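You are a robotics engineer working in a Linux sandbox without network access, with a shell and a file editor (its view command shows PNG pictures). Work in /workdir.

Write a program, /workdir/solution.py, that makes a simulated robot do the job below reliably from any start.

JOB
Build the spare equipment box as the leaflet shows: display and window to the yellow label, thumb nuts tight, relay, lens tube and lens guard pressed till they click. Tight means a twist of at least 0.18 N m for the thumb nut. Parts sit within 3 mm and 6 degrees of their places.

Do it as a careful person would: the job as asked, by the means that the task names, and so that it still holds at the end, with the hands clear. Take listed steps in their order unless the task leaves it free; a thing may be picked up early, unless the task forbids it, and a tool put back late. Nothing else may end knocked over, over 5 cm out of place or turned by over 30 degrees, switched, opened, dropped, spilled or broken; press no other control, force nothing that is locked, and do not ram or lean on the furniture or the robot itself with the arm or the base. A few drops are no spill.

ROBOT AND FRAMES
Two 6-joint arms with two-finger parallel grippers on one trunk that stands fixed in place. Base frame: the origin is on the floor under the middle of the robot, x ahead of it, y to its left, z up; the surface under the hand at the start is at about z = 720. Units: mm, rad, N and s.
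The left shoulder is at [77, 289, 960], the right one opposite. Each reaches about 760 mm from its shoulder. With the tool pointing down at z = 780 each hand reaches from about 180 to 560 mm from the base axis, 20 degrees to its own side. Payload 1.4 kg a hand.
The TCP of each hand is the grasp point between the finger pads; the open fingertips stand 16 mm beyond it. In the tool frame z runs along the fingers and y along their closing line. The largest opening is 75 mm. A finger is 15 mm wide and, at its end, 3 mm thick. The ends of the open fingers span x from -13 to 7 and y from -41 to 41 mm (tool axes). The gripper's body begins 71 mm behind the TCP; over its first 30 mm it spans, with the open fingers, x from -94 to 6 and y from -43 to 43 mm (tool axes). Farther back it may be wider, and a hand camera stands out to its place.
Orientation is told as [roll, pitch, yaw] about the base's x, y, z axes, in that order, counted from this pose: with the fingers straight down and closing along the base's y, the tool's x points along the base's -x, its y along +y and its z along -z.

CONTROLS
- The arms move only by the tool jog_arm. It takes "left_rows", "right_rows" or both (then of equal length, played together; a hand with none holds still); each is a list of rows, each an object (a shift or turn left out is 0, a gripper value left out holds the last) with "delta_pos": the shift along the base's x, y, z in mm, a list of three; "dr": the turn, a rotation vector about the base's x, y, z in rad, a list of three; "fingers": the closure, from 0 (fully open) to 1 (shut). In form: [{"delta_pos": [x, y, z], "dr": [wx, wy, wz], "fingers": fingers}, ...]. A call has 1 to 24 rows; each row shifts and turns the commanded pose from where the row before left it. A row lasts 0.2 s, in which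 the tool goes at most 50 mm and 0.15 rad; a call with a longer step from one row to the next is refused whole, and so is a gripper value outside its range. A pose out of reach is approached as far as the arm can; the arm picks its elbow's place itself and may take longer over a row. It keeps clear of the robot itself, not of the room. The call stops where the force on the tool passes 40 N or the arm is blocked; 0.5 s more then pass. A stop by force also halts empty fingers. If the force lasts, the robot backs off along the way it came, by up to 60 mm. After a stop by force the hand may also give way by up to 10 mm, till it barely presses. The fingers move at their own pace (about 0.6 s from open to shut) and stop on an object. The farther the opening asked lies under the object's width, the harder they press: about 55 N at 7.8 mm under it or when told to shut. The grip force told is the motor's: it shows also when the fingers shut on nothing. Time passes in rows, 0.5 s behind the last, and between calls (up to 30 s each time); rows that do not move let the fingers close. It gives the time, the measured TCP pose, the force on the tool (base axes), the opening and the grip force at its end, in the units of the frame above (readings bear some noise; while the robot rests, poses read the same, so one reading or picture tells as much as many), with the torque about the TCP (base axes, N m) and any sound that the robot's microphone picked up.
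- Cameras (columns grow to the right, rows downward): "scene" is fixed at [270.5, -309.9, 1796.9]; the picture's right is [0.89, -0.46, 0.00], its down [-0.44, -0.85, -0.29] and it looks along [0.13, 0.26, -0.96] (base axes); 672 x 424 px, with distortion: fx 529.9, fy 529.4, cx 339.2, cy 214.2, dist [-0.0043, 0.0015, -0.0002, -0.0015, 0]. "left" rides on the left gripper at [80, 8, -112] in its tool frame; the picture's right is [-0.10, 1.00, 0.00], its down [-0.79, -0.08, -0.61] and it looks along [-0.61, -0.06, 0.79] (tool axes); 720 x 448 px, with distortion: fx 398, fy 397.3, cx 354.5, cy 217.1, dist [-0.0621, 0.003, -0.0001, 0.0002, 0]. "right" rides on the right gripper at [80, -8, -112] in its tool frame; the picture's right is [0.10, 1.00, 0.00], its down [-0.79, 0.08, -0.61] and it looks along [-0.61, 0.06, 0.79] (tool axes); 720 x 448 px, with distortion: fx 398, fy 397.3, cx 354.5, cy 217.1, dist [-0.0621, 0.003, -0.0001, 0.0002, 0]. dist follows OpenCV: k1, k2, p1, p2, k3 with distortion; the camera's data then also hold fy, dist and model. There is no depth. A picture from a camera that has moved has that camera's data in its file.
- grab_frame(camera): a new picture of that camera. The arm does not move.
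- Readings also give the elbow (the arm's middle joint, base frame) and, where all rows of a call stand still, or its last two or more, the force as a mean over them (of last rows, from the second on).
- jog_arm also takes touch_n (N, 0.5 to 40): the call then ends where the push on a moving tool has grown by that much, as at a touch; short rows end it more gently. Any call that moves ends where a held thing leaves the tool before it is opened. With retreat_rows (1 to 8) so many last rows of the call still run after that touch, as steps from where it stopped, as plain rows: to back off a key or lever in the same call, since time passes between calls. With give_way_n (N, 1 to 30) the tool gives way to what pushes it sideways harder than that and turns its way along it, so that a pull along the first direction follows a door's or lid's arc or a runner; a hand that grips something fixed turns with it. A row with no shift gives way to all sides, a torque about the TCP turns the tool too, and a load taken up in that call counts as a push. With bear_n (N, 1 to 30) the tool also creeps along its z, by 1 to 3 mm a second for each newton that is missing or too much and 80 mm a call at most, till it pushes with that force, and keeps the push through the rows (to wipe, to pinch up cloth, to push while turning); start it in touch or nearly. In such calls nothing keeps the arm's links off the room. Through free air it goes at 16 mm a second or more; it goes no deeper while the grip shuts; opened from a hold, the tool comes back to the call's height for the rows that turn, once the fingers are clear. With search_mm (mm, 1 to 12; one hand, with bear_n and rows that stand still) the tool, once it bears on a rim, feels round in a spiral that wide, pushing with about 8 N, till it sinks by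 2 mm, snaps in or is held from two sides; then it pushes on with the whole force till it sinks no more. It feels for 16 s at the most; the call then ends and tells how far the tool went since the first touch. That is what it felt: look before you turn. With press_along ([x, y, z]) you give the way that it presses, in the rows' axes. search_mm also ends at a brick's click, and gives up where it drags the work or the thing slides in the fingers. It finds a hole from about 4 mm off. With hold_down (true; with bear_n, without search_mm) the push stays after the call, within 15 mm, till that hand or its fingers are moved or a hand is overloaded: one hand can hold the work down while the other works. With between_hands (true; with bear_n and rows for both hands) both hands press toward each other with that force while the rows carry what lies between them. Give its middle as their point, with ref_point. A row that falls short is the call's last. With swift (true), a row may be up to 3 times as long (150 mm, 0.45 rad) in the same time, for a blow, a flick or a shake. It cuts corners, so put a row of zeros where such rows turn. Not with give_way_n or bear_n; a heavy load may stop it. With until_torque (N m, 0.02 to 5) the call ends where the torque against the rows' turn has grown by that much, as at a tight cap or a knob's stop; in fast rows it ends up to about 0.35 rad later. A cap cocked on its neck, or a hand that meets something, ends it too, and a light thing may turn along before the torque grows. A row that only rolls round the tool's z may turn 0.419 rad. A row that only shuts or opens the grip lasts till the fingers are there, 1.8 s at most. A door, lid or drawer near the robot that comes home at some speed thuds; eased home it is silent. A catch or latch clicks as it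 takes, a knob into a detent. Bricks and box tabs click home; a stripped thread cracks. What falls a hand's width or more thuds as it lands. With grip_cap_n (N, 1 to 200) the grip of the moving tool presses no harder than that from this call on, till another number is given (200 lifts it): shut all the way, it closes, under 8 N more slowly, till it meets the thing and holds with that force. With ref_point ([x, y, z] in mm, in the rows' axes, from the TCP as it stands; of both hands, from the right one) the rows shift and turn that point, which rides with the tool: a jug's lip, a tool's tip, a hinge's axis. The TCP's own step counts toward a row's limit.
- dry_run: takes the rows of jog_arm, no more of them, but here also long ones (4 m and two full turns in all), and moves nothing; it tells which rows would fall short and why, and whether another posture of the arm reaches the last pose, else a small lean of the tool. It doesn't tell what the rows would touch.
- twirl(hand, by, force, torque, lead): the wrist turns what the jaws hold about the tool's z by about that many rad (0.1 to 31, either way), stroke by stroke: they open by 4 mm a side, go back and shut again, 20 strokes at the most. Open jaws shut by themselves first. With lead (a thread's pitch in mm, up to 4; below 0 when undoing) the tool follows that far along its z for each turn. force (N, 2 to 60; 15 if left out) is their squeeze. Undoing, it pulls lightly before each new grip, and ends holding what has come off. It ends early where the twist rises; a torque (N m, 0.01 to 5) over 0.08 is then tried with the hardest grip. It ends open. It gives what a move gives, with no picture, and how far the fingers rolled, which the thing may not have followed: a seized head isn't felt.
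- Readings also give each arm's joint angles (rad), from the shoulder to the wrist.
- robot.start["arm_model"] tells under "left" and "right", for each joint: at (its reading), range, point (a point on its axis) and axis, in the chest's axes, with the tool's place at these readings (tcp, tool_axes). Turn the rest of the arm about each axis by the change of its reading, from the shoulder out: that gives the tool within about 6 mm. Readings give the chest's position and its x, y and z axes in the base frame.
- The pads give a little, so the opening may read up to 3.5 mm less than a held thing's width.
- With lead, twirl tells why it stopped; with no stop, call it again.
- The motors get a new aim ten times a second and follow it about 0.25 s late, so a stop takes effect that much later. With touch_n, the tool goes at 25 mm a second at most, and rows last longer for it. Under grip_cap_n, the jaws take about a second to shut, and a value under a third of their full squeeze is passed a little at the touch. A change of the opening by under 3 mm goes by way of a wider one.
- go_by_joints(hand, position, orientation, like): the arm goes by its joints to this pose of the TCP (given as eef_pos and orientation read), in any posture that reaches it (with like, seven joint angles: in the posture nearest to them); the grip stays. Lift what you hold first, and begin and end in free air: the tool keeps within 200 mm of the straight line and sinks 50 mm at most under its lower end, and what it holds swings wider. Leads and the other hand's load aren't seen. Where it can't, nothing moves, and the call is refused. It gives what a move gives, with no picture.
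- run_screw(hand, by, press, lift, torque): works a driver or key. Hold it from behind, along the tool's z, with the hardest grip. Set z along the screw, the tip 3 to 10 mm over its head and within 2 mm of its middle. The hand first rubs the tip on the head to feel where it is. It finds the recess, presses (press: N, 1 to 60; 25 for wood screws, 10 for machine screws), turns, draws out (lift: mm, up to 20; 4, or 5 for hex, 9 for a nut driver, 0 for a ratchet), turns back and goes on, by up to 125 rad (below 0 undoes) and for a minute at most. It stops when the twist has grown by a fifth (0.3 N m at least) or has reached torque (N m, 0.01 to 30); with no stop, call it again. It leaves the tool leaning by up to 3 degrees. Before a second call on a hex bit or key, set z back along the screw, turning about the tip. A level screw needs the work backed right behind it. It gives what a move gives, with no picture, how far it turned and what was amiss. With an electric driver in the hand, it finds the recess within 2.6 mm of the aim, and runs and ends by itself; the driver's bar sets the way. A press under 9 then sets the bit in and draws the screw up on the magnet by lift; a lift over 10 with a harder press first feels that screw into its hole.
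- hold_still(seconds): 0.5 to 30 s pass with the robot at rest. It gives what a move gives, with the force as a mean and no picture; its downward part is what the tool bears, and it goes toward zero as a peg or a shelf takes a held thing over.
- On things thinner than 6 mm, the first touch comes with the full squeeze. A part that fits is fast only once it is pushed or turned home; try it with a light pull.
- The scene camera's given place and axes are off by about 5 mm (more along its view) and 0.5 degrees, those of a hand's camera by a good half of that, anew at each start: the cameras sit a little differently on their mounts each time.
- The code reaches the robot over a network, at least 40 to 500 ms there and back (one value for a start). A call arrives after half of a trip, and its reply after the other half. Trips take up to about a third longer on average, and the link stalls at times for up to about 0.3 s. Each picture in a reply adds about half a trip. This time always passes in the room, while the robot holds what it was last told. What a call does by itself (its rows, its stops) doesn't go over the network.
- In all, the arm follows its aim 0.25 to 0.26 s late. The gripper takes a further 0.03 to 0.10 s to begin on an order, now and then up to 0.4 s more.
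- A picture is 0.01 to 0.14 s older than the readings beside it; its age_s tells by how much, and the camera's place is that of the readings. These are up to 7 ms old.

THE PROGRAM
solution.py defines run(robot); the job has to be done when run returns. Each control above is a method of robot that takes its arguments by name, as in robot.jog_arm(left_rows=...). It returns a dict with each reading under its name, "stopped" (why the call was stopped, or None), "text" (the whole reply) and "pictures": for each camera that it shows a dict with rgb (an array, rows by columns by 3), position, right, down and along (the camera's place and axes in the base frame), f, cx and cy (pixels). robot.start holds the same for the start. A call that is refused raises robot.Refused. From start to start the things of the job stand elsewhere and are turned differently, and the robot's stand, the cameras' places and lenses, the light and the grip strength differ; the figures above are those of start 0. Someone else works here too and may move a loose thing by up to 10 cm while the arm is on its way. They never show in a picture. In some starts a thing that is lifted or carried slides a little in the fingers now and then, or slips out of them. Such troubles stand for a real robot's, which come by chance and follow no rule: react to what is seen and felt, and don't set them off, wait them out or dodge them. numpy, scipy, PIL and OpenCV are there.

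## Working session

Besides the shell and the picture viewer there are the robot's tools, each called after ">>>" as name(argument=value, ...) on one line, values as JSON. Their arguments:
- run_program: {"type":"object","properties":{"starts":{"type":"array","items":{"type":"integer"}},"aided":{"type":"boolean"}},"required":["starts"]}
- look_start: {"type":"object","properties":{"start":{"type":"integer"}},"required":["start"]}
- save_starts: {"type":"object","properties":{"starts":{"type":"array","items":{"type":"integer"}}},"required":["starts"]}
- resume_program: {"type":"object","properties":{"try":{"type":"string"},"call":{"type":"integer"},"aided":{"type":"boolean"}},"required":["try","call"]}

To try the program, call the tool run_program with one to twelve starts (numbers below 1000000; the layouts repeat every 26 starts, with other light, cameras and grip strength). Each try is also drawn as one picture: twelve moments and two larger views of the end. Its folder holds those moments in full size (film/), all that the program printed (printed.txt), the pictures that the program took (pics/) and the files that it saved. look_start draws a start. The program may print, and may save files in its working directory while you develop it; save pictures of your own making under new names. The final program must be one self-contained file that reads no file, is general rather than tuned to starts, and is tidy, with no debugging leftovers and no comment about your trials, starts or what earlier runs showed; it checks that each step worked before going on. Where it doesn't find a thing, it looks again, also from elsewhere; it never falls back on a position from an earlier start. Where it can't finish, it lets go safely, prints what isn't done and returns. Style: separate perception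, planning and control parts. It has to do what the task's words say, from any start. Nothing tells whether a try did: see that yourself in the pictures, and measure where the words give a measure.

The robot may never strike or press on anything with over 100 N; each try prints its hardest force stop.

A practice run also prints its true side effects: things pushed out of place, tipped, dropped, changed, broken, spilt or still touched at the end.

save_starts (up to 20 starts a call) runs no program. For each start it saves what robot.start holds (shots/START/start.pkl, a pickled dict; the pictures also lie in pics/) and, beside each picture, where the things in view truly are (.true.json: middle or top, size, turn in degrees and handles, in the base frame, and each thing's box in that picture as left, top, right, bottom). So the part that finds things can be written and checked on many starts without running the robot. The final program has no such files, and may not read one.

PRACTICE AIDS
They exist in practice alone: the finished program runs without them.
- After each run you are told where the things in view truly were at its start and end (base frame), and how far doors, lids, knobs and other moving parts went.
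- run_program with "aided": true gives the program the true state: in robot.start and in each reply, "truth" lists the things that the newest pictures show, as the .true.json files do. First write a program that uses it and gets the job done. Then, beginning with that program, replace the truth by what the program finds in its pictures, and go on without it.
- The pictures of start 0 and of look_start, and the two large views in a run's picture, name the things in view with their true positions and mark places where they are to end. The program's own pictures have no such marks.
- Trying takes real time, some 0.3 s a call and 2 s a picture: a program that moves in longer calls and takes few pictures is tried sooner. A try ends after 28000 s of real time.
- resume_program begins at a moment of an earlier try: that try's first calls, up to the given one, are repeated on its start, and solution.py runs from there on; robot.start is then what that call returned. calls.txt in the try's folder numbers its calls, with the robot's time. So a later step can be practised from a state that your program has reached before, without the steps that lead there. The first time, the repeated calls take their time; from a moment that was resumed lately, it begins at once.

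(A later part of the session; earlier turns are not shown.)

```bash
cd /workdir; cat src/d_view.py src/e_fit.py src/f_belief.py
```

```text
# ======================================================================================
# Perception: pictures
# ======================================================================================

def told_camera(data):
    axes = np.array([data["right"], data["down"], data["along"]], float).T
    return Pose(data["position"], Rotation.from_matrix(axes).as_matrix())


class Picture:
    """A hand's picture with its lens and the arm's readings. Its true poses are set by the belief."""

    def __init__(self, side, data, read, joints, opening):
        self.side, self.read, self.joints, self.opening = side, read, joints, opening
        self.rgb = np.ascontiguousarray(data["rgb"], np.uint8)
        self.focal = np.array([data["f"], data.get("fy", data["f"])], float)
        self.centre = np.array([data["cx"], data["cy"]], float)
        self.dist = np.array(data.get("dist", np.zeros(5)), float)
        self.tool, self.pose = self.read, self.read @ MOUNTS[side]
        self.table = None
        self.free = np.ones(self.rgb.shape[:2], np.uint8)

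    def pixels(self, local):
        """Points of the camera's frame to pixels."""
        depth = np.maximum(local[..., 2], 1.0)
        x, y = local[..., 0] / depth, local[..., 1] / depth
        r2 = np.minimum(x * x + y * y, 2.5)
        k1, k2, p1, p2, k3 = self.dist
        radial = 1 + r2 * (k1 + r2 * (k2 + r2 * k3))
        bent = np.stack([x * radial + 2 * p1 * x * y + p2 * (r2 + 2 * x * x),
                         y * radial + p1 * (r2 + 2 * y * y) + 2 * p2 * x * y], -1)
        return bent * self.focal + self.centre

    def rays(self, pixels):
        """Pixels to directions in the camera's frame."""
        flat = (np.asarray(pixels, float) - self.centre) / self.focal
        ray = np.concatenate([flat, np.ones_like(flat[..., :1])], -1) * 100
        for _ in range(6):
            ray[..., :2] += (pixels - self.pixels(ray)) / self.focal * 100
        return unit(ray)

    def project(self, points):
        return self.pixels(self.pose.inv()(points))

    def on_level(self, pixels, z):
        """Where the rays of these pixels meet the level z."""
        way = self.rays(pixels) @ self.pose.R.T
        return self.pose.p + way * ((z - self.pose.p[2]) / np.minimum(way[..., 2:], -1e-3))

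    def shows(self, pixels):
        """Whether pixels lie in the picture and clear of the gripper."""
        return sample(self.free, pixels, cv2.INTER_NEAREST, cv2.BORDER_CONSTANT) > 0

    def colours(self, pixels):
        return sample(self.rgb, pixels).astype(np.float32)


def sample(image, pixels, way=cv2.INTER_LINEAR, border=cv2.BORDER_REPLICATE):
    shape = pixels.shape[:-1]
    count = int(np.prod(shape))
    grid = np.zeros(((count // 1024 + 1) * 1024, 2), np.float32)
    grid[:count] = np.clip(pixels.reshape(-1, 2), -1e4, 1e4)
    out = cv2.remap(image, grid.reshape(-1, 1024, 2), None, way, borderMode=border)
    return out.reshape((-1,) + image.shape[2:])[:count].reshape(shape + image.shape[2:])


# ======================================================================================
# Perception: fitting shapes to edges
# ======================================================================================

DIRECTIONS = 8
EDGE_STAGES = {"rough": (5, (2.5, 2, 1.5, 1.2, 1, 0.8)), "fine": (2.5, (1, 0.8, 0.7, 0.7))}


def mask_gripper(picture, mount, margin=3):
    """Marks what the hand's own fingers and body cover. mount: the camera in the tool's frame."""
    free = np.ones_like(picture.free)
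    body = np.array([(x, y, z) for x in (8, -94) for y in (-45, 45) for z in (-74, -85)], float)
    rack = np.array([(x, y, z) for x in (8, -94) for y in (-38, 38) for z in (-64, -75)], float)
    for piece in [*finger_pieces(picture.opening), body, rack]:
        corners = picture.pixels(mount.inv()(piece))
        cv2.fillConvexPoly(free, cv2.convexHull(np.round(corners).astype(np.int32)), 0)
    free[[0, -1]] = free[:, [0, -1]] = 0
    picture.free = cv2.erode(free, np.ones((2 * margin + 1,) * 2, np.uint8))


def edge_layers(rgb, free):
    """For each of some directions, how clearly an edge with that normal shows at each pixel (0 to 255)."""
    image = cv2.GaussianBlur(rgb.astype(np.float32), (0, 0), 0.8)
    gx, gy = cv2.Sobel(image, -1, 1, 0, scale=1 / 8), cv2.Sobel(image, -1, 0, 1, scale=1 / 8)
    third = np.full((1, 3), 1 / 3)
    xx, xy, yy = (cv2.transform(a * b, third) for a, b in ((gx, gx), (gx, gy), (gy, gy)))
    floor = (1.0 + 0.012 * cv2.transform(image, third) + 0.5 * cv2.blur(np.sqrt(xx + yy), (15, 15))) ** 2
    for a in np.arange(DIRECTIONS, dtype=np.float32) * np.float32(np.pi / DIRECTIONS):
        across = xx * np.cos(a) ** 2 + xy * np.sin(2 * a) + yy * np.sin(a) ** 2
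        clear = np.maximum(5 * across - 4 * (xx + yy), 0)
        yield (255 * clear / (clear + floor)).astype(np.uint8) * free


def layer_of(normals):
    return np.round(np.arctan2(normals[..., 1], normals[..., 0]) / np.pi * DIRECTIONS).astype(int) % DIRECTIONS


@functools.lru_cache(3)
def edge_maps(picture):
    """The picture's edge layers, once nearly sharp and once spread by some pixels."""
    layers = list(edge_layers(picture.rgb, picture.free))
    return [np.array([cv2.blur(cv2.dilate(m, np.ones((n, n), np.uint8)), (wide, wide)) for m in layers])
            for n, wide in ((1, 3), (5, 5))]


@dataclass
class Edges:
    """Edge points of placed shapes as one picture should show them."""
    points: np.ndarray
    pixels: np.ndarray
    normals: np.ndarray
    group: np.ndarray

    def __len__(self):
        return len(self.points)


def visible(picture, points, blockers):
    """Which points the picture shows, given the shapes that stand in the way."""
    eye, local = picture.pose.p, picture.pose.inv()(points)
    keep, rays = picture.shows(picture.pixels(local)) & (local[:, 2] > 30), unit(points - eye)
    for shape, pose in blockers:
        middle = pose(shape.middle) - eye
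        near = keep & (middle @ middle - (rays @ middle) ** 2 < shape.reach ** 2)
        if near.any():
            back = pose.inv()
            keep[near] = ~shape.hides(back(eye), back(points[near]))
    return keep


def expected_edges(picture, placed, blockers=(), spacing=4.0):
    """placed and blockers are lists of (shape, pose); both hide edges, only the first gives some."""
    eye, points, ways, groups = picture.pose.p, [], [], []
    for number, (shape, pose) in enumerate(placed):
        local_eye = pose.inv()(eye)
        p, way, group = shape.edges(local_eye, spacing * norm(local_eye - shape.middle) / picture.focal[0])
        points.append(pose(p))
        ways.append(way @ pose.R.T)
        groups.append(group + 1000 * number)
    points, ways, groups = np.vstack(points), np.vstack(ways), np.concatenate(groups)
    keep = visible(picture, points, [*placed, *blockers])
    points, pixels = points[keep], picture.project(points[keep])
    along = unit(picture.project(points + 0.3 * ways[keep]) - pixels)
    return Edges(points, pixels, along[:, ::-1] * (1, -1), groups[keep])


def pixel_rates(picture, points, centre):
    """How the pixels of points move with a twist of them about centre: an array n x 2 x 6."""
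    base = picture.project(points)
    shift = np.stack([(picture.project(points + 0.05 * e) - base) / 0.05 for e in np.eye(3)], -1)
    return np.concatenate([shift, np.cross((points - centre)[:, None], shift)], -1)


def edge_support(picture, pixels, normals, slack):
    """The clearness (0 to 1) of edges at pixels (... x n x 2); with slack, within some pixels of them."""
    maps = edge_maps(picture)[int(slack)]
    u = np.clip(pixels[..., 0] + 0.5, 0, maps.shape[2] - 1).astype(np.int32)
    v = np.clip(pixels[..., 1] + 0.5, 0, maps.shape[1] - 1).astype(np.int32)
    return maps.ravel()[(layer_of(normals) * maps.shape[1] + v) * maps.shape[2] + u] / np.float32(255)


def edge_candidates(picture, edges, reach, most=4):
    """Looks along each normal. Gives the offsets of the clearest steps in colour and their weights."""
    offsets = np.arange(-reach - 1.5, reach + 1.6, 0.5)
    normal = edges.normals[:, None, None]
    grid = (edges.pixels[:, None, None] + offsets[:, None, None] * normal
            + np.array([-1.2, 0, 1.2])[:, None] * normal[..., ::-1] * (1, -1))
    profile = picture.colours(grid).mean(2)
    step = np.sqrt(((profile[:, 3:] - profile[:, :-3]) ** 2).mean(2))
    step = (step[:, 1:] + step[:, :-1]) / 2
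    floor = 2.5 + 0.03 * profile[:, 2:-2].mean(2)
    a, b, c = step[:, :-2], step[:, 1:-1], step[:, 2:]
    strongest = cv2.dilate(step, np.ones((1, 11), np.uint8))[:, 1:-1]
    weight = (b >= a) * (b > c) * b ** 2 / (b ** 2 + floor[:, 1:-1] ** 2) * np.minimum(1.6 * b / (strongest + 1e-6), 1) ** 2
    weight = weight * picture.shows(grid[:, 3:-3, 1])
    place = offsets[3:-3] + 0.25 * (a - c) / np.minimum(a - 2 * b + c, -1e-6)
    best = np.argsort(-weight, 1)[:, :most]
    weight = np.take_along_axis(weight, best, 1)
    return np.take_along_axis(place, best, 1) * (weight > 0), weight


def settle(rates, offsets, weights, start, widths, pull):
    """Robust least squares for rates @ x = one of each row's offsets, with a unit prior about -pull."""
    x = start
    for width in widths:
        miss = offsets - (rates @ x)[:, None]
        share = weights * np.exp(-0.5 * (miss / width) ** 2)
        pick = share.argmax(1)[:, None]
        w = np.take_along_axis(share, pick, 1)[:, 0]
        target = np.take_along_axis(offsets, pick, 1)[:, 0]
        information = (rates.T * w) @ rates / max(width, 1.0) ** 2 + np.eye(len(x))
        x = np.linalg.solve(information, (rates.T * w) @ target / max(width, 1.0) ** 2 - pull)
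    return x, agreement(rates @ x, offsets, weights, widths[-1]), information


def agreement(moved, offsets, weights, width):
    return (weights * np.exp(-0.5 * ((offsets - moved[:, None]) / width) ** 2)).max(1)


@dataclass
class Fit:
    """A shape's pose as seen, the share of its edges that show there, and their number."""
    pose: Pose
    score: float = 0.0
    count: int = 0

    @property
    def weight(self):
        return self.score * self.count / (self.count + 25)


def fit_shape(pictures, shape, pose, freedom, blockers=(), centre=None, search=True):
    """Moves a shape onto its edges in pictures whose cameras are known.

    freedom (6 x k) holds the twists about centre that are one standard deviation each."""
    centre = pose(shape.middle) if centre is None else centre
    total, fit = np.zeros(freedom.shape[1]), Fit(pose)
    for stage in ("search", "rough", "fine", "fine")[0 if search else 1:]:
        views = [(p, expected_edges(p, [(shape, fit.pose)], blockers)) for p in pictures]
        views = [(p, e, pixel_rates(p, e.points, centre + freedom[:3] @ total) @ freedom) for p, e in views if len(e) > 5]
        if not views:
            return Fit(pose)
        if stage == "search":
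            total = search_edges(*max(views, key=lambda view: len(view[1])))
        else:
            reach, widths = EDGE_STAGES[stage]
            across = np.vstack([(e.normals[:, :, None] * rates).sum(1) for _, e, rates in views])
            offsets, weights = map(np.vstack, zip(*[edge_candidates(p, e, reach) for p, e, _ in views]))
            step, share, _ = settle(across, offsets, weights, 0 * total, widths, total)
            total, fit.score, fit.count = total + step, float(share.mean()), len(share)
        fit.pose = pose.moved(freedom @ total, centre)
    return fit


def search_edges(picture, edges, rates):
    """The best of many trial moves, drawn ever closer round the best ones so far."""
    draw = np.random.default_rng(0)
    some = draw.permutation(len(edges))[:160]
    pixels, normals, rates = edges.pixels[some], edges.normals[some], rates[some]
    _, wide, ways = np.linalg.svd(rates.reshape(2 * len(some), -1) / np.sqrt(len(some)), full_matrices=False)
    k = int(min((wide > 0.8).sum(), 6))
    if norm(wide[:k]) < 1.5:
        return np.zeros(rates.shape[2])
    wide, rates = wide[:k], (rates @ ways[:k].T).reshape(-1, k).T.astype(np.float32)
    trials = np.vstack([np.zeros(k), 1.3 * draw.normal(size=(int(np.clip(25 * norm(wide) ** 1.5, 150, 4000)), k))])
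    for slack, radius in ((True, 3.0), (True, 1.5), (False, 0.8), (False, 0)):
        moved = pixels.astype(np.float32) + (trials.astype(np.float32) @ rates).reshape(len(trials), -1, 2)
        value = edge_support(picture, moved, normals, slack).mean(1) - 0.004 * (trials ** 2).sum(1)
        best = trials[np.argsort(-value)[:8]]
        trials = np.vstack([best, best.repeat(30, 0) + draw.normal(size=(240, k)) * np.minimum(radius / wide, 0.6)])
    return best[0] @ ways[:k]


def freedom_of(shift, turn):
    """Independent shifts (mm) and turns (degrees) about the base's axes, as standard deviations."""
    sizes = np.concatenate([np.broadcast_to(shift, 3), np.radians(np.broadcast_to(turn, 3))])
    return np.diag(sizes)[:, sizes > 0]


# ======================================================================================
# Perception: what is believed about the hands and the parts
# ======================================================================================

COUNTS = {"bracket": 1, "damper": 4, "plate": 1, "gauge": 1, "relay": 1, "cell": 1, "drier": 1, "tube": 1,
          "sleeve": 4, "hood": 1, "nut": 4, "guard": 1}
# How the joints give under the arm's weight: the turn at a middle posture, and its change with the posture.
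SAG, SAG_POSTURE = np.radians([0, 0.58, -0.27, 1.15, 0, 0]), np.array([0, 0.8, 1.1, 1.0, 0, 0])
SAG_RATE = np.array([0, 0.0042, -0.0033, -0.0088, -0.0125, 0])
# The readings are zeroed near this tool pose; that shifts and tips each arm's frame.
ZEROED_AT, FRAME_TWIST = (0.0, 390.0, 780.0), np.array([4.5, 0, 0.6, 0, -0.0143, 0])
OFFSET_SPREAD = np.radians([0.5, 0.45, 0.35, 2.2, 1.7, 2.2])
MOUNT_SPREAD = np.array([2.3, 2.0, 2.3, 0.004, 0.004, 0.01])
DRIFT_SPREAD = np.radians([0.13, 0.12, 0.15, 0.2, 0.12, 0.1])
STRETCHED_SPREAD = np.radians([0, 0.3, 0.5, 0.4, 0, 0])
FRAME_SPREAD = np.array([0.8, 0.8, 1.0, 0.003, 0.006, 0.001])


@dataclass(eq=False)
class Thing:
    """One part. `where` is "lost", "table", "held" or "built"; `slot` points into the belief.

    `lie` is its turn from upright if it has toppled."""
    kind: str
    slot: slice
    z: float = TABLE_Z
    where: str = "lost"
    lie: np.ndarray = None

    @property
    def shape(self):
        return SHAPES[self.kind]


class Belief:
    """A Kalman filter over each hand's errors and each part's place and turn.

    A hand has lasting joint offsets, a twist of its camera on the mount, a drift of the joints that
    changes with the posture, and a twist of the whole arm's frame."""

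    def __init__(self):
        self.hands = {side: slice(24 * n, 24 * n + 24) for n, side in enumerate(SIDES)}
        kinds = [kind for kind, count in COUNTS.items() for _ in range(count)]
        self.things = [Thing(kind, slice(48 + 3 * n, 51 + 3 * n)) for n, kind in enumerate(kinds)]
        self.last_joints = {side: np.zeros(6) for side in SIDES}
        self.zeroed = {side: polar_tool(side, *ZEROED_AT) for side in SIDES}
        self.mean = np.zeros(48 + 3 * len(kinds))
        self.doubt(dict.fromkeys(SIDES, 1.0), 1.0)

    def doubt(self, shares, shift):
        """Keeps the values, but allows each hand this share of its whole spread and each part this shift."""
        root = np.diag(np.concatenate([OFFSET_SPREAD, MOUNT_SPREAD, DRIFT_SPREAD, FRAME_SPREAD] * 2
                                      + [(shift, shift, shift / 150)] * len(self.things)))
        for side, tool in self.zeroed.items():
            hand = self.hands[side]
            root[hand, hand][18:21, :6] = -joint_twists(side, inverse(side, tool), tool.p)[:3] * OFFSET_SPREAD
            root[hand] *= shares[side]
        self.cov = root @ root.T

    def errors(self, side):
        """The hand's joint offsets, mount twist, drift and frame twist."""
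        return self.mean[self.hands[side]].reshape(4, 6)

    def offsets(self, side, joints):
        return SAG + SAG_RATE * (joints - SAG_POSTURE) + self.errors(side)[0] + self.errors(side)[2]

    def frame(self, side):
        return Pose().moved(FRAME_TWIST + self.errors(side)[3], self.zeroed[side].p)

    def mount(self, side):
        return MOUNTS[side].moved(self.errors(side)[1], MOUNTS[side].p)

    def true_tool(self, side, read, joints):
        return self.frame(side) @ forward(side, joints + self.offsets(side, joints)) @ forward(side, joints).inv() @ read

    def joints_at(self, side, tool):
        """The true joint angles and their readings when the hand truly has this pose, or None."""
        q = inverse(side, self.frame(side).inv() @ tool)
        return None if q is None else (q, q - self.offsets(side, q - self.offsets(side, q)))

    def aim(self, picture):
        """Sets the picture's camera where it is believed to have been."""
        side = picture.side
        picture.tool = self.true_tool(side, picture.read, picture.joints)
        picture.pose = picture.tool @ self.mount(side)

    def of_kind(self, kind):
        return [thing for thing in self.things if thing.kind == kind]

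    def standing(self):
        return [thing for thing in self.things if thing.where in ("table", "built")]

    def pose(self, thing):
        x, y, yaw = self.mean[thing.slot]
        return Pose((x, y, thing.z), rot_z(yaw) if thing.lie is None else rot_z(yaw) @ thing.lie)

    def placed(self, things):
        return [(thing.shape, self.pose(thing)) for thing in things]

    def put(self, thing, pose, where="table", shift=2.0, turn=1.5):
        """Starts a part afresh at a pose that is known to `shift` mm and `turn` degrees."""
        thing.z, thing.where, thing.lie = pose.p[2], where, pose.R if pose.lean > 0.7 else None
        self.mean[thing.slot] = *pose.p[:2], pose.yaw if thing.lie is None else 0.0
        self.cov[thing.slot] = self.cov[:, thing.slot] = 0
        self.cov[thing.slot, thing.slot] = np.diag([shift, shift, np.radians(turn)]) ** 2

    def loosen(self, things, shift, turn):
        """Allows that these parts have moved as one."""
        centre, rates = self.pose(things[0]).p, np.zeros((len(self.mean), 3))
        for thing in things:
            x, y, _ = self.pose(thing).p - centre
            rates[thing.slot] = np.array([[1, 0, -y], [0, 1, x], [0, 0, 1]]) * (shift, shift, np.radians(turn))
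        self.cov += rates @ rates.T

    def note_joints(self, side, joints):
        """The drift fades as the posture changes; the first joint's play changes at the least move."""
        change = np.abs(joints - self.last_joints[side])
        self.last_joints[side] = joints
        keep = np.full(6, np.exp(-change.sum() / 1.5 - 0.02))
        keep[0] = min(keep[0], max(1 - change[0] / 0.02, 0.6 * keep[0]))
        drift = np.arange(len(self.mean))[self.hands[side]][12:18]
        self.mean[drift] *= keep
        self.cov[drift] *= keep[:, None]
        self.cov[:, drift] *= keep
        spread = DRIFT_SPREAD + STRETCHED_SPREAD * np.clip((EASY_ELBOW + 0.15 - joints[2]) / 0.3, 0, 1)
        self.cov[drift, drift] += (1 - keep ** 2) * spread ** 2

    def shake(self, side, times):
        """Allows that the hand lies farther from where it is believed than it mostly does."""
        drift = np.arange(len(self.mean))[self.hands[side]][12:18]
        self.cov[drift, drift] += (times * DRIFT_SPREAD) ** 2

    def camera_rates(self, picture):
        """How the camera's twist about its lens depends on the state: an array 6 x n."""
        side = picture.side
        joints = joint_twists(side, picture.joints + self.offsets(side, picture.joints), picture.pose.p)
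        frame, rates = np.eye(6), np.zeros((6, len(self.mean)))
        frame[:3, 3:] = np.cross(np.eye(3), picture.pose.p - self.zeroed[side].p).T
        rates[:, self.hands[side]] = np.hstack([joints, np.kron(np.eye(2), picture.tool.R), joints, frame])
        return rates

    def edge_rates(self, picture, edges, things):
        """How the pixels of edges depend on the state: an array n x 2 x state."""
        rates = -pixel_rates(picture, edges.points, picture.pose.p) @ self.camera_rates(picture)
        for number, thing in enumerate(things):
            own = edges.group // 1000 == number
            rates[own, :, thing.slot] = pixel_rates(picture, edges.points[own], self.pose(thing).p)[..., [0, 1, 5]]
        return rates

    def observe(self, picture, blockers=(), ignored=()):
        """Fits all standing parts to the picture's edges. Gives each seen part's (score, edge count)."""
        self.aim(picture)
        things = [t for t in self.standing() if t not in ignored and in_view(picture, t.shape, self.pose(t))]
        blockers = [*blockers, *self.placed([t for t in self.standing() if t not in things])]
        start, root = self.mean.copy(), np.linalg.cholesky(self.cov + 1e-12 * np.eye(len(self.cov)))
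        size, scores, trusted = len(start), {}, np.ones(len(things))
        total = np.zeros(size + 3 * len(things))
        for stage in ("search", "rough", "fine", "fine") if things else ():
            edges = expected_edges(picture, self.placed(things), blockers)
            if len(edges) < 8:
                self.mean = start
                break
            rates, owner = self.edge_rates(picture, edges, things) @ root, edges.group // 1000
            if stage == "search":
                total[:size] = search_edges(picture, edges, rates)
            else:
                across = np.hstack([(edges.normals[:, :, None] * rates).sum(1), model_slack(edges, len(things))])
                reach, widths = EDGE_STAGES[stage]
                offsets, weights = edge_candidates(picture, edges, reach)
                total[size:] = 0
                step, share, information = settle(across, offsets, weights * trusted[owner, None], 0 * total, widths, total)
                total += step
                share = agreement(across @ step, offsets, weights, widths[-1])
                scores = {t: (float(share[owner == n].mean()), int((owner == n).sum()))
                          for n, t in enumerate(things) if (owner == n).any()}
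                trusted = np.array([np.clip((scores.get(t, (0,))[0] - 0.2) / 0.2, 0.001, 1) for t in things])
            self.mean = start + root @ total[:size]
            self.aim(picture)
        else:
            if things:
                self.cov = root @ np.linalg.inv(information)[:size, :size] @ root.T
        self.aim(picture)
        return scores


def model_slack(edges, count, pixels=0.3):
    """Lets each part's edges shift and swell a little in each picture, since no model is exact."""
    slack = np.zeros((len(edges), count, 3))
    for number in range(count):
        own = edges.group // 1000 == number
        if own.any():
            outward = unit(edges.pixels[own] - edges.pixels[own].mean(0))
            slack[own, number] = pixels * np.column_stack([edges.normals[own], (edges.normals[own] * outward).sum(1)])
    return slack.reshape(len(edges), -1)


def in_view(picture, shape, pose):
    middle = picture.pose.inv()(pose(shape.middle))
    if middle[2] < 30:
        return False
    margin = shape.reach / middle[2] * picture.focal[0]
    pixel = picture.pixels(middle)
    return bool((pixel > -margin).all() and (pixel < np.array(picture.free.shape[::-1]) + margin).all())
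```

```bash
cd /workdir; cat src/g_detect.py src/h_survey.py
```

```text
# ======================================================================================
# Perception: finding parts by colour and outline
# ======================================================================================

# Colours are told against the table's: log(red / green), log(blue / green), log(brightness).
ANY = 9.0
TONES = {
    "black": ((-0.1, 0.35), (-0.1, 0.3), (-ANY, -0.95)),
    "charcoal": ((0.03, 0.35), (0.0, 0.25), (-ANY, -0.25)),
    "grey": ((0.0, 0.25), (0.02, 0.22), (-0.35, ANY)),
    "white": ((-0.02, 0.3), (-0.05, 0.22), (0.1, ANY)),
    "yellow": ((0.05, 0.55), (-ANY, -0.28), (-ANY, ANY)),
    "orange": ((0.5, 1.15), (-ANY, -0.18), (-ANY, ANY)),
    "red": ((0.55, ANY), (-0.3, 0.3), (-ANY, ANY)),
    "green": ((-ANY, -0.22), (-ANY, -0.22), (-ANY, ANY)),
    "slate": ((-0.32, -0.02), (0.14, 0.45), (-1.1, ANY)),
    "blue": ((-ANY, -0.3), (0.42, ANY), (-ANY, ANY)),
    "table": ((-0.13, 0.085), (-0.13, 0.085), (-1.1, 0.9)),
}
# Where each kind shows which colour: (colours, radius, height, on a side or on top, middle).
PAINTS = {
    "damper": [("black", 9.9, 8, "side"), ("black charcoal grey", 6.7, 14.7, "top")],
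    "sleeve": [("white", 5.2, 45.6, "top")],
    "nut": [("yellow", 8.5, 13.9, "top"), ("yellow", 12.4, 9, "side")],
    "guard": [("yellow", 8.5, 13.2, "top"), ("yellow", 12.9, 7, "side")],
    "cell": [("green", 6.8, 12, "side"), ("green", 6.8, 24, "side")],
    "drier": [("slate", 8.8, 17, "side"), ("white", 4, 32.8, "top")],
    "tube": [("red", 7.8, 13, "side"), ("red", 6.4, 23.8, "top")],
    "relay": [("orange", 6, 30.1, "top")],
    "gauge": [("grey white", 14, 35.4, "top"), ("red", 1.2, 41.5, "top")],
    "plate": [("blue", 12, 4.4, "top", GAUGE_SEAT)],
    "hood": [("grey white", 10, 49.6, "top", (40, 0)), ("grey white", 10, 49.6, "top", (-40, 0)),
             ("black charcoal", 3, 66.9, "top", (0, HOOD_HANDLE_Y))],
    "bracket": [("grey white", 28, 19.3, "top")],
}
# For the small kinds: the colours of the blob that gives one away, its radius and its height.
BLOBS = {"damper": ("black charcoal", 9, 9), "nut": ("yellow", 12, 10), "guard": ("yellow", 12, 9),
         "cell": ("green", 6.5, 17), "drier": ("slate", 5.5, 22), "tube": ("red", 7.5, 14),
         "relay": ("orange", 10, 17), "sleeve": (None, 7, 45.6)}
# For the large kinds: the height of the face whose outline gives one away.
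FACES = {"bracket": 19.3, "hood": 49.6, "plate": 4.4, "gauge": 35.4}


class Grid:
    """Square cells over a part of the table. Maps on it have a row for each y and a column for each x."""

    def __init__(self, low, high, cell=2.0):
        self.low, self.cell = np.array(low, float), cell
        self.size = tuple(int(n) for n in np.ceil((np.array(high) - self.low) / cell / 8) * 8)

    def place(self, column, row):
        return self.low + self.cell * np.stack([column, row], -1)

    def cells(self, points):
        return (points[..., :2] - self.low) / self.cell

    def points(self):
        return self.place(*np.meshgrid(*map(np.arange, self.size)))

    def pixels(self, picture, z):
        """Each cell's pixel at the level z, and whether the picture shows it."""
        coarse = self.place(*np.meshgrid(*[np.arange(-4.5, n + 8, 8) for n in self.size]))
        local = picture.pose.inv()(np.dstack([coarse, np.full(coarse.shape[:2], z)]))
        pixels = np.where(local[..., 2:] > 40, picture.pixels(local), -1e4).astype(np.float32)
        pixels = cv2.resize(pixels, None, fx=8, fy=8)[8:-8, 8:-8]
        return pixels, cv2.remap(picture.free, pixels, None, cv2.INTER_NEAREST)


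WORK_AREA = Grid((180, -720), (860, 520))


def table_colour(pictures):
    """The table's colour as one camera sees it."""
    points = Grid((260, -540), (700, 320), 16).points().reshape(-1, 2)
    points = np.column_stack([points, np.full(len(points), TABLE_Z)])
    return np.median(np.vstack([p.colours(p.project(points[visible(p, points, ())])) for p in pictures]), 0)


def tones_of(picture, rgb):
    r, g, b = np.moveaxis(np.log((rgb + np.float32(6)) / (picture.table + 6).astype(np.float32)), -1, 0)
    return r - g, b - g, (r + g + b) / 3


def likeness(tones, names):
    """How well tones match one of the named colours, from 0 to 1."""
    def one(name):
        inside = [np.minimum(tone - low, high - tone) / soft
                  for tone, (low, high), soft in zip(tones, TONES[name], (0.06, 0.06, 0.2))]
        return np.clip(np.minimum.reduce(inside) + 0.5, 0, 1)
    return np.maximum.reduce([one(name) for name in names.split()])


def paint_points(pose, eye, radius, z, face, middle=(0, 0)):
    """Points on a ring of a part's side or top, as far as it faces the eye."""
    away = pose.inv()(eye)
    a = np.arctan2(away[1], away[0]) + np.linspace(-1, 1, 9) * (0.7 if face == "side" else 2.8)
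    points = pose(np.column_stack([middle[0] + radius * np.cos(a), middle[1] + radius * np.sin(a), 0 * a + z]))
    return points if face == "side" or away[2] > z + 0.2 * norm(away) else points[:0]


def seen_tones(picture, points, blockers=()):
    return tones_of(picture, picture.colours(picture.project(points[visible(picture, points, blockers)])))


def colour_match(pictures, kind, pose, blockers=()):
    """How well the pictures show the kind's colours at this pose, from 0 to 1."""
    matches = []
    for names, *place in PAINTS[kind]:
        values = np.concatenate([likeness(seen_tones(p, paint_points(pose, p.pose.p, *place), blockers), names)
                                 for p in pictures])
        if len(values):
            matches.append((values.sum() + 0.5) / (len(values) + 1))
    return float(np.mean(matches) + min(matches)) / 2 if matches else 0.5


def ring_mean(image, cell, inner, outer):
    n = int(outer / cell + 1)
    radius = np.hypot(*np.mgrid[-n:n + 1, -n:n + 1]) * cell
    kernel = np.clip(np.minimum(outer - radius, radius - inner) / cell + 0.5, 0, 1)
    return cv2.filter2D(image, -1, (kernel / kernel.sum()).astype(np.float32))


def peaks(image, width, least, most):
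    """Columns and rows of the highest local maxima."""
    rows, columns = np.nonzero((image >= cv2.dilate(image, np.ones((width, width), np.uint8))) & (image > least))
    order = np.argsort(-image[rows, columns])[:most]
    return columns[order], rows[order]


def blob_guesses(picture, kind, grid):
    """Poses at which a small part's colour shows as a blob of about its size."""
    names, radius, z = BLOBS[kind]
    pixels, shown = grid.pixels(picture, TABLE_Z + z)
    tones = tones_of(picture, cv2.remap(picture.rgb, pixels, None, cv2.INTER_LINEAR))
    if names:
        cue = cv2.GaussianBlur(likeness(tones, names) * shown, (0, 0), 0.3 * radius / grid.cell)
        value = ring_mean(cue, grid.cell, -9, radius) - 1.2 * ring_mean(cue, grid.cell, 1.7 * radius, 2.2 * radius)
    else:
        hole, rim, outside = (ring_mean(tones[2], grid.cell, *r) for r in ((-9, 2), (4, 6.5), (8.5, 11)))
        value = 2 * (rim - np.maximum(hole, outside)) * (rim > -0.1)
    value *= shown * (np.linalg.norm(grid.points() - picture.pose.p[:2], axis=-1) < 1.8 * (picture.pose.p[2] - TABLE_Z))
    return [upright(*place) for place in grid.place(*peaks(value, 9, 0.25, COUNTS[kind] + 5))]


def face_guesses(pictures, kind, grid, most=6):
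    """Poses at which the outline of a large part's face shows in the pictures taken together."""
    z, sums, weights = FACES[kind], 0.0, 0.4
    for picture in pictures:
        pixels, shown = grid.pixels(picture, TABLE_Z + z)
        shown = cv2.erode(shown, np.ones((3, 3), np.uint8))
        layers = edge_layers(cv2.remap(picture.rgb, pixels, None, cv2.INTER_LINEAR, borderMode=cv2.BORDER_REPLICATE), shown)
        sums = sums + np.array([cv2.dilate(layer, np.ones((3, 3), np.uint8)) for layer in layers], np.float32)
        weights = weights + shown.astype(np.float32)
    layers = np.pad(sums / weights / 255, ((0, 0), (64, 64), (64, 64)))
    points, ways, _ = SHAPES[kind].edges(1e4 * UP, 9.0)
    face = np.abs(points[:, 2] - z) < 0.1
    yaws = np.linspace(-np.pi, np.pi, 2 * int(SHAPES[kind].reach * 0.6), endpoint=False)
    best, best_yaw = np.zeros(grid.size[::-1], np.float32), np.zeros(grid.size[::-1])
    for yaw in yaws:
        shifts = np.round(points[face] @ rot_z(yaw).T / grid.cell).astype(int) + 64
        value = np.zeros_like(best)
        for (column, row, _), layer in zip(shifts, layer_of(ways[face] @ rot_z(yaw + np.pi / 2).T)):
            value += layers[layer, row:row + grid.size[1], column:column + grid.size[0]]
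        best_yaw[value > best] = yaw
        best = np.maximum(best, value)
    columns, rows = peaks(cv2.blur(best, (3, 3)), 11, 0.15 * face.sum(), most)
    return [upright(*place, yaw=yaw) for place, yaw in zip(grid.place(columns, rows), best_yaw[rows, columns])]


def check_guess(pictures, kind, guess, blockers=()):
    """Fits a part near a guessed pose. The fit's score also counts its colours."""
    shape = SHAPES[kind]
    pictures = [p for p in pictures if in_view(p, shape, guess)]
    if not pictures or colour_match(pictures, kind, guess, blockers) < 0.15:
        return Fit(guess)
    freedom = freedom_of((3, 3, 0), (0, 0, 3)) if kind in FACES else freedom_of(3, (0, 0, 12))
    fit = fit_shape(pictures, shape, guess, freedom, blockers, search=kind in FACES)
    rise = fit.pose.p[2] - guess.p[2]
    return Fit(fit.pose.raised(-rise * (rise < 4)), fit.score * colour_match(pictures, kind, fit.pose, blockers), fit.count)


def distinct(items, place_of, distance):
    """Those items that lie farther than the distance from all kept before them."""
    kept = []
    for item in items:
        if all(norm(place_of(item)[:2] - place_of(other)[:2]) > distance for other in kept):
            kept.append(item)
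    return kept


def ranked(fits, kind):
    fits = sorted((fit for fit in fits if fit.count), key=lambda fit: -fit.weight)
    return distinct(fits, lambda fit: footing(kind, fit.pose), 10)


def find(pictures, kind, grid=WORK_AREA, blockers=()):
    """All places that look like an upright part of this kind on the table, the likeliest first."""
    if kind in FACES:
        guesses = face_guesses(pictures, kind, grid)
    else:
        guesses = distinct([g for picture in pictures for g in blob_guesses(picture, kind, grid)], lambda g: g.p, 4)
    yaws = np.arange(6) * np.pi / 6 if kind == "relay" else (0, np.pi) if kind in ("plate", "hood") else (0,)
    return ranked((check_guess(pictures, kind, g @ Pose(R=rot_z(yaw)), blockers) for g in guesses for yaw in yaws), kind)


# ======================================================================================
# Perception: the whole table
# ======================================================================================

FOUND = 0.3
# The marks on the front sides: their colours, half their width, their y, their least and greatest height.
FRONTS = {"bracket": ("yellow", 28, -52.4, 7, 14), "gauge": ("black charcoal", 15, -19.4, 17, 27)}


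def overall(scores):
    """How well a whole picture agreed with the belief."""
    return sum(score * count for score, count in scores.values()) / (sum(count for _, count in scores.values()) + 20)


def find_bracket(pictures):
    """The picture in which the bracket shows best while the cameras are only roughly known, and its fit there."""
    best = None, Fit(Pose())
    for picture in pictures:
        centre = picture.on_level(picture.centre - (0, 60), TABLE_Z)[:2]
        for guess in face_guesses([picture], "bracket", Grid(centre - 330, centre + 330, 3.0), 3):
            if colour_match([picture], "bracket", guess) > 0.2:
                fit = fit_shape([picture], SHAPES["bracket"], guess, freedom_of((4, 4, 6), (1.5, 1.5, 2)))
                best = max(best, (picture, fit), key=lambda entry: entry[1].weight * (entry[1].count > 150))
        if best[1].weight > 0.62:
            break
    return best


def calibrate(belief, pictures, first=None):
    """Learns from those pictures that agree with the parts known so far, and gives them."""
    def shown(picture):
        belief.aim(picture)
        return np.inf if picture is first else len(expected_edges(picture, belief.placed(belief.standing())))

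    used = []
    for picture in 2 * sorted(pictures, key=shown, reverse=True):
        if picture not in used:
            belief.note_joints(picture.side, picture.joints)
            kept = belief.mean.copy(), belief.cov.copy()
            if overall(belief.observe(picture)) > 0.4:
                used.append(picture)
            else:
                belief.mean, belief.cov = kept
                belief.aim(picture)
    return used


def name_parts(belief, pictures, kinds):
    """Finds the lost parts of these kinds. A place that looks like two kinds goes to the one that it suits better."""
    lost, known = [t for t in belief.things if t.where == "lost" and t.kind in kinds], belief.placed(belief.standing())
    fits = {kind: [fit for fit in find(pictures, kind, blockers=known) if fit.weight > FOUND
                   and all(shape.distance(pose.inv()(fit.pose.p + 2 * UP)) > 2 for shape, pose in known)]
            for kind in {thing.kind for thing in lost}}
    places = distinct([fit.pose.p for found in fits.values() for fit in found], lambda place: place, 10)
    table = [[next((fit for fit in fits[thing.kind] if norm(fit.pose.p[:2] - place[:2]) <= 10), Fit(None))
              for place in places] for thing in lost]
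    weights = np.reshape([[fit.weight for fit in row] for row in table], (len(lost), len(places)))
    for row, column in zip(*linear_sum_assignment(weights, maximize=True)):
        if weights[row, column] > 0:
            belief.put(lost[row], table[row][column].pose)


def map_table(belief, pictures):
    """Works out the hands' errors and the parts' places together. Gives whether the bracket was found."""
    first, fit = find_bracket(pictures)
    if fit.weight < 0.4:
        return False
    belief.put(belief.of_kind("bracket")[0], upright(*fit.pose.p[:2], yaw=fit.pose.yaw), shift=25, turn=4)
    own, shares = [p for p in pictures if p.side == first.side], {side: 0.4 if side == first.side else 1.0 for side in SIDES}
    calibrate(belief, own, first)
    belief.doubt(shares, 3.0)
    calibrate(belief, own, first)
    name_parts(belief, own, FACES)
    calibrate(belief, pictures)
    for kinds in (FACES, BLOBS, COUNTS):
        if any(thing.where == "lost" and thing.kind in kinds for thing in belief.things):
            name_parts(belief, pictures, kinds)
            belief.doubt(dict.fromkeys(SIDES, 0.4), 2.0)
            calibrate(belief, pictures)
    return True


def front_evidence(pictures, kind, pose, blockers):
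    """Above 0 if the front's mark shows on the side where this pose has it, below 0 if it belongs on the other."""
    names, half, y, low, high = FRONTS[kind]
    mark, total = np.array([(x, y, z) for x in np.linspace(-half, half, 7) for z in np.linspace(low, high, 3)]), 0.0
    for picture, (sign, turned) in itertools.product(pictures, ((1, pose), (-1, pose @ Pose(R=rot_z(np.pi))))):
        eye = turned.inv()(picture.pose.p) - mark.mean(0)
        pixels = (high - low) * picture.focal[0] * -eye[1] / (eye @ eye)
        if pixels > 1.5:
            values = likeness(seen_tones(picture, turned(mark), blockers), names)
            total += sign * min(pixels / 4, 1) * (2 * values - 0.8).sum() / len(mark)
    return total


def table_mask(picture, placed):
    """1 where the picture shows the bare table or a known part, 0 elsewhere."""
    mask = (likeness(tones_of(picture, cv2.blur(picture.rgb, (3, 3))), "table") > 0.5).astype(np.uint8)
    for shape, pose in placed:
        for hull in shape.hulls if in_view(picture, shape, pose) else ():
            outline = cv2.convexHull(np.round(picture.project(pose(hull))).astype(np.int32))
            cv2.fillConvexPoly(mask, outline, 1)
            cv2.polylines(mask, [outline], True, 1, 7)
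    return mask


def clutter_heights(pictures, placed, grid):
    """How high other things stand on each cell: up to the first level through which the table shows.

    What no picture shows is taken to be of middling height."""
    levels = np.array([0, 12, 22, 35, 50, 70, 100, 140, 200, 280], np.float32)
    clear, shown = np.zeros((2, len(levels), *grid.size[::-1]), np.uint8)
    for picture in pictures:
        mask = table_mask(picture, placed)
        for n, level in enumerate(levels):
            pixels, free = grid.pixels(picture, TABLE_Z + level)
            shown[n] += free
            clear[n] += free * cv2.remap(mask, pixels, None, cv2.INTER_NEAREST)
    empty = (clear > 0.2 * shown) | ((shown == 0) & (levels[:, None, None] >= 70))
    empty[-1] = True
    return cv2.morphologyEx(levels[empty.argmax(0)], cv2.MORPH_OPEN, np.ones((2, 2), np.uint8))
```

```bash
cd /workdir; cat src/k_room.py src/l_grips.py
```

```text
# ======================================================================================
# Planning: free space
# ======================================================================================

FLOOR = Grid((20, -800), (900, 760), 1.0)
FIXED = "fixed"
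ROBOT_BODY = [Box((-100, -425, 0), (170, 425, 155)), Cylinder(70, 0, 300, 60, 300), Cylinder(70, 0, 300, 60, -300)]
# Clearances: level, upright.
FINGER_MARGIN, BODY_MARGIN, TRAVEL_MARGIN = (2, 1.4), (7, 5), (16, 14)


def disc(radius):
    return cv2.getStructuringElement(cv2.MORPH_ELLIPSE, (2 * int(radius) + 1,) * 2)


def floor_cells(points):
    """Rows and columns on the floor's grid."""
    cells = np.clip(np.round(FLOOR.cells(points)).astype(int), 0, np.array(FLOOR.size) - 1)
    return cells[..., 1], cells[..., 0]


def paint_hull(image, corners, value, grow=0):
    outline = cv2.convexHull(np.round(FLOOR.cells(corners) * 16).astype(np.int32))
    cv2.fillConvexPoly(image, outline, value, shift=4)
    if grow:
        cv2.polylines(image, [outline], True, value, 2 * grow, shift=4)


class Clutter:
    """What is not part of the job: how high it stands over the table, and where the table is bare."""

    def __init__(self, heights, bare):
        self.bare = bare
        for solid in ROBOT_BODY:
            paint_hull(heights, solid.corners(), solid.corners()[:, 2].max())
        self.heights = {level: cv2.dilate(heights, disc(level)) for level, _ in (FINGER_MARGIN, BODY_MARGIN, TRAVEL_MARGIN)}

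    def rim(self):
        """Points along the outline of all that stands on the table."""
        outlines = cv2.findContours((self.heights[FINGER_MARGIN[0]] > 0).astype(np.uint8), cv2.RETR_LIST, cv2.CHAIN_APPROX_NONE)[0]
        places = FLOOR.place(*np.vstack([np.zeros((1, 2))] + [outline[::8, 0] for outline in outlines]).T)
        return np.column_stack([places, np.full(len(places), TABLE_Z)])


class Room:
    """Height maps of the table with parts on it. What clears them also clears them from straight above."""

    def __init__(self, clutter, poses):
        self.clutter = clutter
        hulls = [(pose(hull), thing) for thing, pose in poses.items() for hull in thing.shape.hulls]
        hulls.sort(key=lambda entry: entry[0][:, 2].max())
        self.owners = [FIXED] + [thing for _, thing in hulls]
        self.tops = np.array([TABLE_Z] + [corners[:, 2].max() for corners, _ in hulls])
        self.maps = {level: np.zeros(FLOOR.size[::-1], np.uint8) for level in clutter.heights}
        for (level, image), (number, (corners, _)) in itertools.product(self.maps.items(), enumerate(hulls, 1)):
            paint_hull(image, corners, number, level)

    def blockers(self, points, margin):
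        """The parts that come within the margin of these points; FIXED stands for all else."""
        level, gap = margin
        cells, low = floor_cells(points), points[:, 2] - gap
        numbers = self.maps[level][cells]
        found = {self.owners[n] for n in np.unique(numbers[low < self.tops[numbers]])}
        return found | ({FIXED} if (low < TABLE_Z + self.clutter.heights[level][cells]).any() else set())

    def hand_blockers(self, side, tool, opening):
        return self.blockers(tool(finger_points(opening)), FINGER_MARGIN) | self.blockers(tool(body_points(side)), BODY_MARGIN)

    def clearance(self, reserved=()):
        """For each cell, the distance to the nearest part, clutter, table edge or reserved hull."""
        free = (self.clutter.bare & (self.maps[FINGER_MARGIN[0]] == 0)).astype(np.uint8)
        for corners in reserved:
            paint_hull(free, corners, 0)
        return cv2.distanceTransform(free, cv2.DIST_L2, 5)


@functools.cache
def one_finger():
    points = []
    for z in np.concatenate([np.arange(FINGER_TIP, -20, -3), np.arange(-20, -66, -5)]):
        far, thick = (np.interp(-z, -FINGER[:, 0], FINGER[:, n]) for n in (1, 2))
        step = 3.5 if z > -20 else 6
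        points += [(x, y, z) for x in np.linspace(far, FINGER_FRONT, int((FINGER_FRONT - far) / step) + 2)
                   for y in np.linspace(0, thick, int(thick / step) + 2)]
    return np.array(points)


def finger_points(opening):
    finger = one_finger() + (0, opening / 2, 0)
    return np.vstack([finger, finger * (1, -1, 1)])


@functools.cache
def body_points(side):
    """Points on the gripper's body, the wrist, the camera's stalk and the camera."""
    x, y, _ = MOUNTS[side].p
    cube = MOUNTS[side](Box((-10, -10, -20), (10, 10, 0)).skin(10))
    boxes = Box((-94, -45, -101), (6, 45, -68)), Box((-84, -40, -205), (-4, 40, -101)), Box((0, y - 8, -140), (x, y + 8, -120))
    return np.vstack([cube, *(box.skin(12) for box in boxes)])


def hand_touches(side, tool, opening, shape, pose):
    """Whether the open hand comes too near to this one shape."""
    local = pose.inv() @ tool
    return (shape.distance(local(finger_points(opening))).min() < 1.2
            or shape.distance(local(body_points(side))).min() < 6)


# ======================================================================================
# Planning: paths
# ======================================================================================

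def joints_for(belief, side, tool):
    """The joint readings at which the hand truly has this pose, or None if it can't."""
    found = belief.joints_at(side, tool)
    return found[1] if found and all(map(within_limits, found)) else None


def between(a, b, share):
    return Pose(a.p + share * (b.p - a.p), rot_of(share * vector_of(b.R @ a.R.T)) @ a.R)


def lifted(belief, side, tool, level):
    """The pose raised to at least this level and drawn in until the arm reaches it with no less ease."""
    bearing, _ = polar_of(side, tool.p)
    found = belief.joints_at(side, tool)
    elbow = min(EASY_ELBOW, found[1][2] - 0.03) if found else EASY_ELBOW
    for back in range(0, 200, 10):
        raised = tool.raised(max(level - tool.p[2], 0)).shifted(rot_z(bearing) @ (-back, 0, 0))
        joints = joints_for(belief, side, raised)
        if joints is not None and joints[2] > elbow:
            return raised
    return None


def viewpoints(belief, point, distance=330.0):
    """Sides and tool poses from which a point on the table shows well above the fingers, the best first."""
    found = []
    for side, roll in itertools.product(SIDES, (0.0, 0.9, -0.9)):
        for tilt in np.arange(-0.15, 0.7, 0.075)[np.r_[2, 1, 0, 3:12]]:
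            axes = tool_axes(polar_of(side, point)[0] + roll, tilt)
            tool = Pose(point - axes @ (MOUNTS[side].p + distance * rot_y(-0.45)[:, 2]), axes)
            joints = joints_for(belief, side, tool)
            if joints is not None and joints[2] > EASY_ELBOW and tool.p[0] > 215 and tool.p[2] > TABLE_Z + 150:
                found.append((abs(tilt) + 0.1 * abs(roll), side, tool))
                break
    return [entry[1:] for entry in sorted(found, key=lambda entry: entry[0])]


def plan_route(belief, room, side, start, goal, opening, load=()):
    """The lowest clear way across: the poses over start and goal between which the joints turn evenly.

    load holds the corners of what is carried, in the tool's frame."""
    cloud = np.vstack([finger_points(opening)[::3], body_points(side)[::2], np.reshape(load, (-1, 3))])
    for level in np.arange(max(start.p[2], goal.p[2]) - 60, 1080, 15):
        ends = [lifted(belief, side, tool, level) for tool in (start, goal)]
        if None in ends:
            break
        a, b = (belief.joints_at(side, tool)[0] for tool in ends)
        across = (belief.frame(side) @ forward(side, q) for q in np.linspace(a, b, int(np.abs(b - a).max() / 0.03) + 2))
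        slanted = [between(tool, end, share) for tool, end in zip((start, goal), ends)
                   for share in (0.25, 0.5, 0.75) if norm(tool.p[:2] - end.p[:2]) > 1]
        if not (any(room.blockers(tool(cloud), TRAVEL_MARGIN) for tool in across)
                or any(room.blockers(tool(cloud), FINGER_MARGIN) for tool in slanted)):
            return ends
    return None


# ======================================================================================
# Planning: grips
# ======================================================================================

@dataclass(frozen=True)
class Hold:
    """Where a part can be pinched. The fingers stay above `floor`; `across` is their closing line, if only one fits."""
    width: float
    floor: float
    across: float = None
    at: tuple = (0.0, 0.0)
    cost: float = 0.0


ALONG_X, ALONG_Y = 0.0, np.pi / 2
HOLDS = {
    "damper": [Hold(20, 3.5)],
    "sleeve": [Hold(14, 22), Hold(14, 31, cost=0.5)],
    "nut": [Hold(25, 4.5)],
    "cell": [Hold(14, 14)],
    "drier": [Hold(18, 14)],
    "relay": [Hold(18, 14, ALONG_Y), Hold(24, 14, ALONG_X)],
    "tube": [Hold(16, 7)],
    "guard": [Hold(26, 3.5)],
    "gauge": [Hold(39.5, 18, ALONG_Y), Hold(9.5, 37, cost=3)],
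    "plate": [Hold(46.7, 6.5, ALONG_Y, GAUGE_SEAT), Hold(23.4, 6.5, at=DRIER_SEAT, cost=3),
              Hold(19.6, 6.5, at=CELL_SEAT, cost=3)],
    "hood": [Hold(15, 53, ALONG_Y, (0.0, HOOD_HANDLE_Y)), Hold(44, 53, ALONG_X, (0.0, HOOD_HANDLE_Y), cost=0.5)],
    "bracket": [Hold(5, 27, at=stud) for stud in STUDS],
}
ORIENTED = ("plate", "gauge", "hood")
PINCH = np.array([0.5, 0.0, 9.0])
TILTS = np.radians([0, 10, 20, 28, 35, 41, 46, 50, 53, 56, 60, 64])
BUILD_TILTS = TILTS[:1]
HEADINGS = np.radians(np.arange(-105, 106, 15))
PICK_GAPS, RELEASE_GAPS = (10.0, 6.5, 4.0), (5.0, 3.0)


@dataclass
class Grip:
    side: str
    hold: Hold
    tilt: float
    heading: float
    tool: Pose
    opening: float
    blockers: set
    cost: float
    key: tuple


def grip_tool(hold, pose, heading, tilt):
    axes = tool_axes(heading, tilt)
    height = hold.floor + 7 * np.cos(tilt) + 6.5 * abs(np.sin(tilt))
    return Pose(pose((*hold.at, height)) - axes @ PINCH, axes)


def make_grip(belief, room, thing, pose, side, hold, heading, tilt, gaps, rise):
    """This grip with its best opening, or None if the arm can't take it and rise from it.

    Two grips with the same key hold a part in the same way."""
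    tool = grip_tool(hold, pose, heading, tilt)
    joints = [joints_for(belief, side, tool.raised(z)) for z in (0, rise)]
    if any(q is None for q in joints):
        return None
    bend = min(q[2] for q in joints) - STRAIGHT_ELBOW
    cost = hold.cost + 3 * abs(tilt) + 0.3 * joints[0][5] ** 2 + abs(joints[0][4]) + 6 * max(0.55 - bend, 0)
    key = side, hold, tilt, round(np.degrees(heading - pose.yaw)) % 360 if thing.kind in ORIENTED else 0
    best = None
    for number, gap in enumerate(gaps):
        opening = min(hold.width + 2 * gap, FULL_OPENING)
        blockers = room.hand_blockers(side, tool, opening)
        if FIXED not in blockers and not hand_touches(side, tool, opening, thing.shape, pose):
            grip = Grip(side, hold, tilt, heading, tool, opening, blockers, cost + number + 10 * len(blockers), key)
            best = grip if best is None or grip.cost < best.cost else best
            if not blockers:
                break
    return best


def headings_for(side, hold, pose):
    if hold.across is None:
        return polar_of(side, pose((*hold.at, 0)))[0] + HEADINGS
    return pose.yaw + hold.across + np.array([-1, 1]) * np.pi / 2


def grips_at(belief, room, thing, pose, tilts=TILTS, gaps=PICK_GAPS, rise=50.0):
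    """The grips that can take the part at this pose or leave it there, the best first."""
    grips = []
    for side, hold in itertools.product(SIDES, HOLDS[thing.kind]):
        for heading in headings_for(side, hold, pose):
            made = (make_grip(belief, room, thing, pose, side, hold, heading, tilt, gaps, rise) for tilt in tilts)
            grips += itertools.islice(filter(None, made), 3)
    return sorted(grips, key=lambda grip: grip.cost)


def best_by_key(grips):
    return {grip.key: grip for grip in reversed(grips) if not grip.blockers}


# ======================================================================================
# Planning: carrying a part
# ======================================================================================

SPOT_GRID = Grid((230, -680), (710, 640), 12).points().reshape(-1, 2)
EASY_REACH = (260.0, 450.0)


@dataclass
class Move:
    """One hand takes a part with one grip and leaves it at a pose with the matching one."""
    thing: Thing
    pick: Grip
    place: Grip
    pose: Pose


def direct_move(thing, picks, places, pose):
    ends = best_by_key(places)
    moves = [Move(thing, pick, ends[key], pose) for key, pick in best_by_key(picks).items() if key in ends]
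    return min(moves, key=lambda move: move.pick.cost + move.place.cost, default=None)


def free_spots(room, thing, giver, takers, reserved, near, most=14):
    """Places on the table for a part, within the giver's reach and as near to a taker as may be."""
    spare = room.clearance(reserved)[floor_cells(SPOT_GRID)] - thing.shape.radius
    reach = {side: np.linalg.norm(SPOT_GRID - ARM_BASE[side][:2], axis=1) for side in SIDES}
    awkward = {side: np.abs(r - np.clip(r, *EASY_REACH)) for side, r in reach.items()}
    cost = (np.minimum.reduce([awkward[side] for side in takers]) / 10 + awkward[giver] / 40
            + np.maximum(45 - spare, 0) / 5 + np.linalg.norm(SPOT_GRID - near[:2], axis=1) / 400)
    spots = []
    for n in np.argsort(cost):
        if spare[n] > 10 and all(norm(SPOT_GRID[n] - spot) > 35 for spot in spots):
            spots.append(SPOT_GRID[n])
            if len(spots) == most:
                break
    return spots


def table_places(belief, room, thing, pose, pick, spot):
    """The ways in which a part held with this grip can be put down at a spot, the best first."""
    for turn in sorted(HEADINGS, key=abs):
        heading = polar_of(pick.side, spot)[0] + turn
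        there = upright(*spot, yaw=pose.yaw + heading - pick.heading)
        place = make_grip(belief, room, thing, there, pick.side, pick.hold, heading, pick.tilt, RELEASE_GAPS[:1], 50.0)
        if place and not place.blockers:
            yield Move(thing, pick, place, there)


def table_move(belief, room, thing, picks, wanted=(), reserved=()):
    """A move to a free spot; if it can be, one where the part can next be taken with a wanted key."""
    pose, first = belief.pose(thing), None
    takers = {key[0] for key in wanted} or SIDES
    for pick in sorted(best_by_key(picks).values(), key=lambda grip: grip.cost + 4 * (grip.side not in takers))[:5]:
        for spot in free_spots(room, thing, pick.side, takers, reserved, pose.p):
            for move in table_places(belief, room, thing, pose, pick, spot):
                first = first or move
                if not wanted or set(wanted) & set(best_by_key(grips_at(belief, room, thing, move.pose, BUILD_TILTS))):
                    return move
                if thing.kind not in ORIENTED + ("relay",):
                    break
    return first
```

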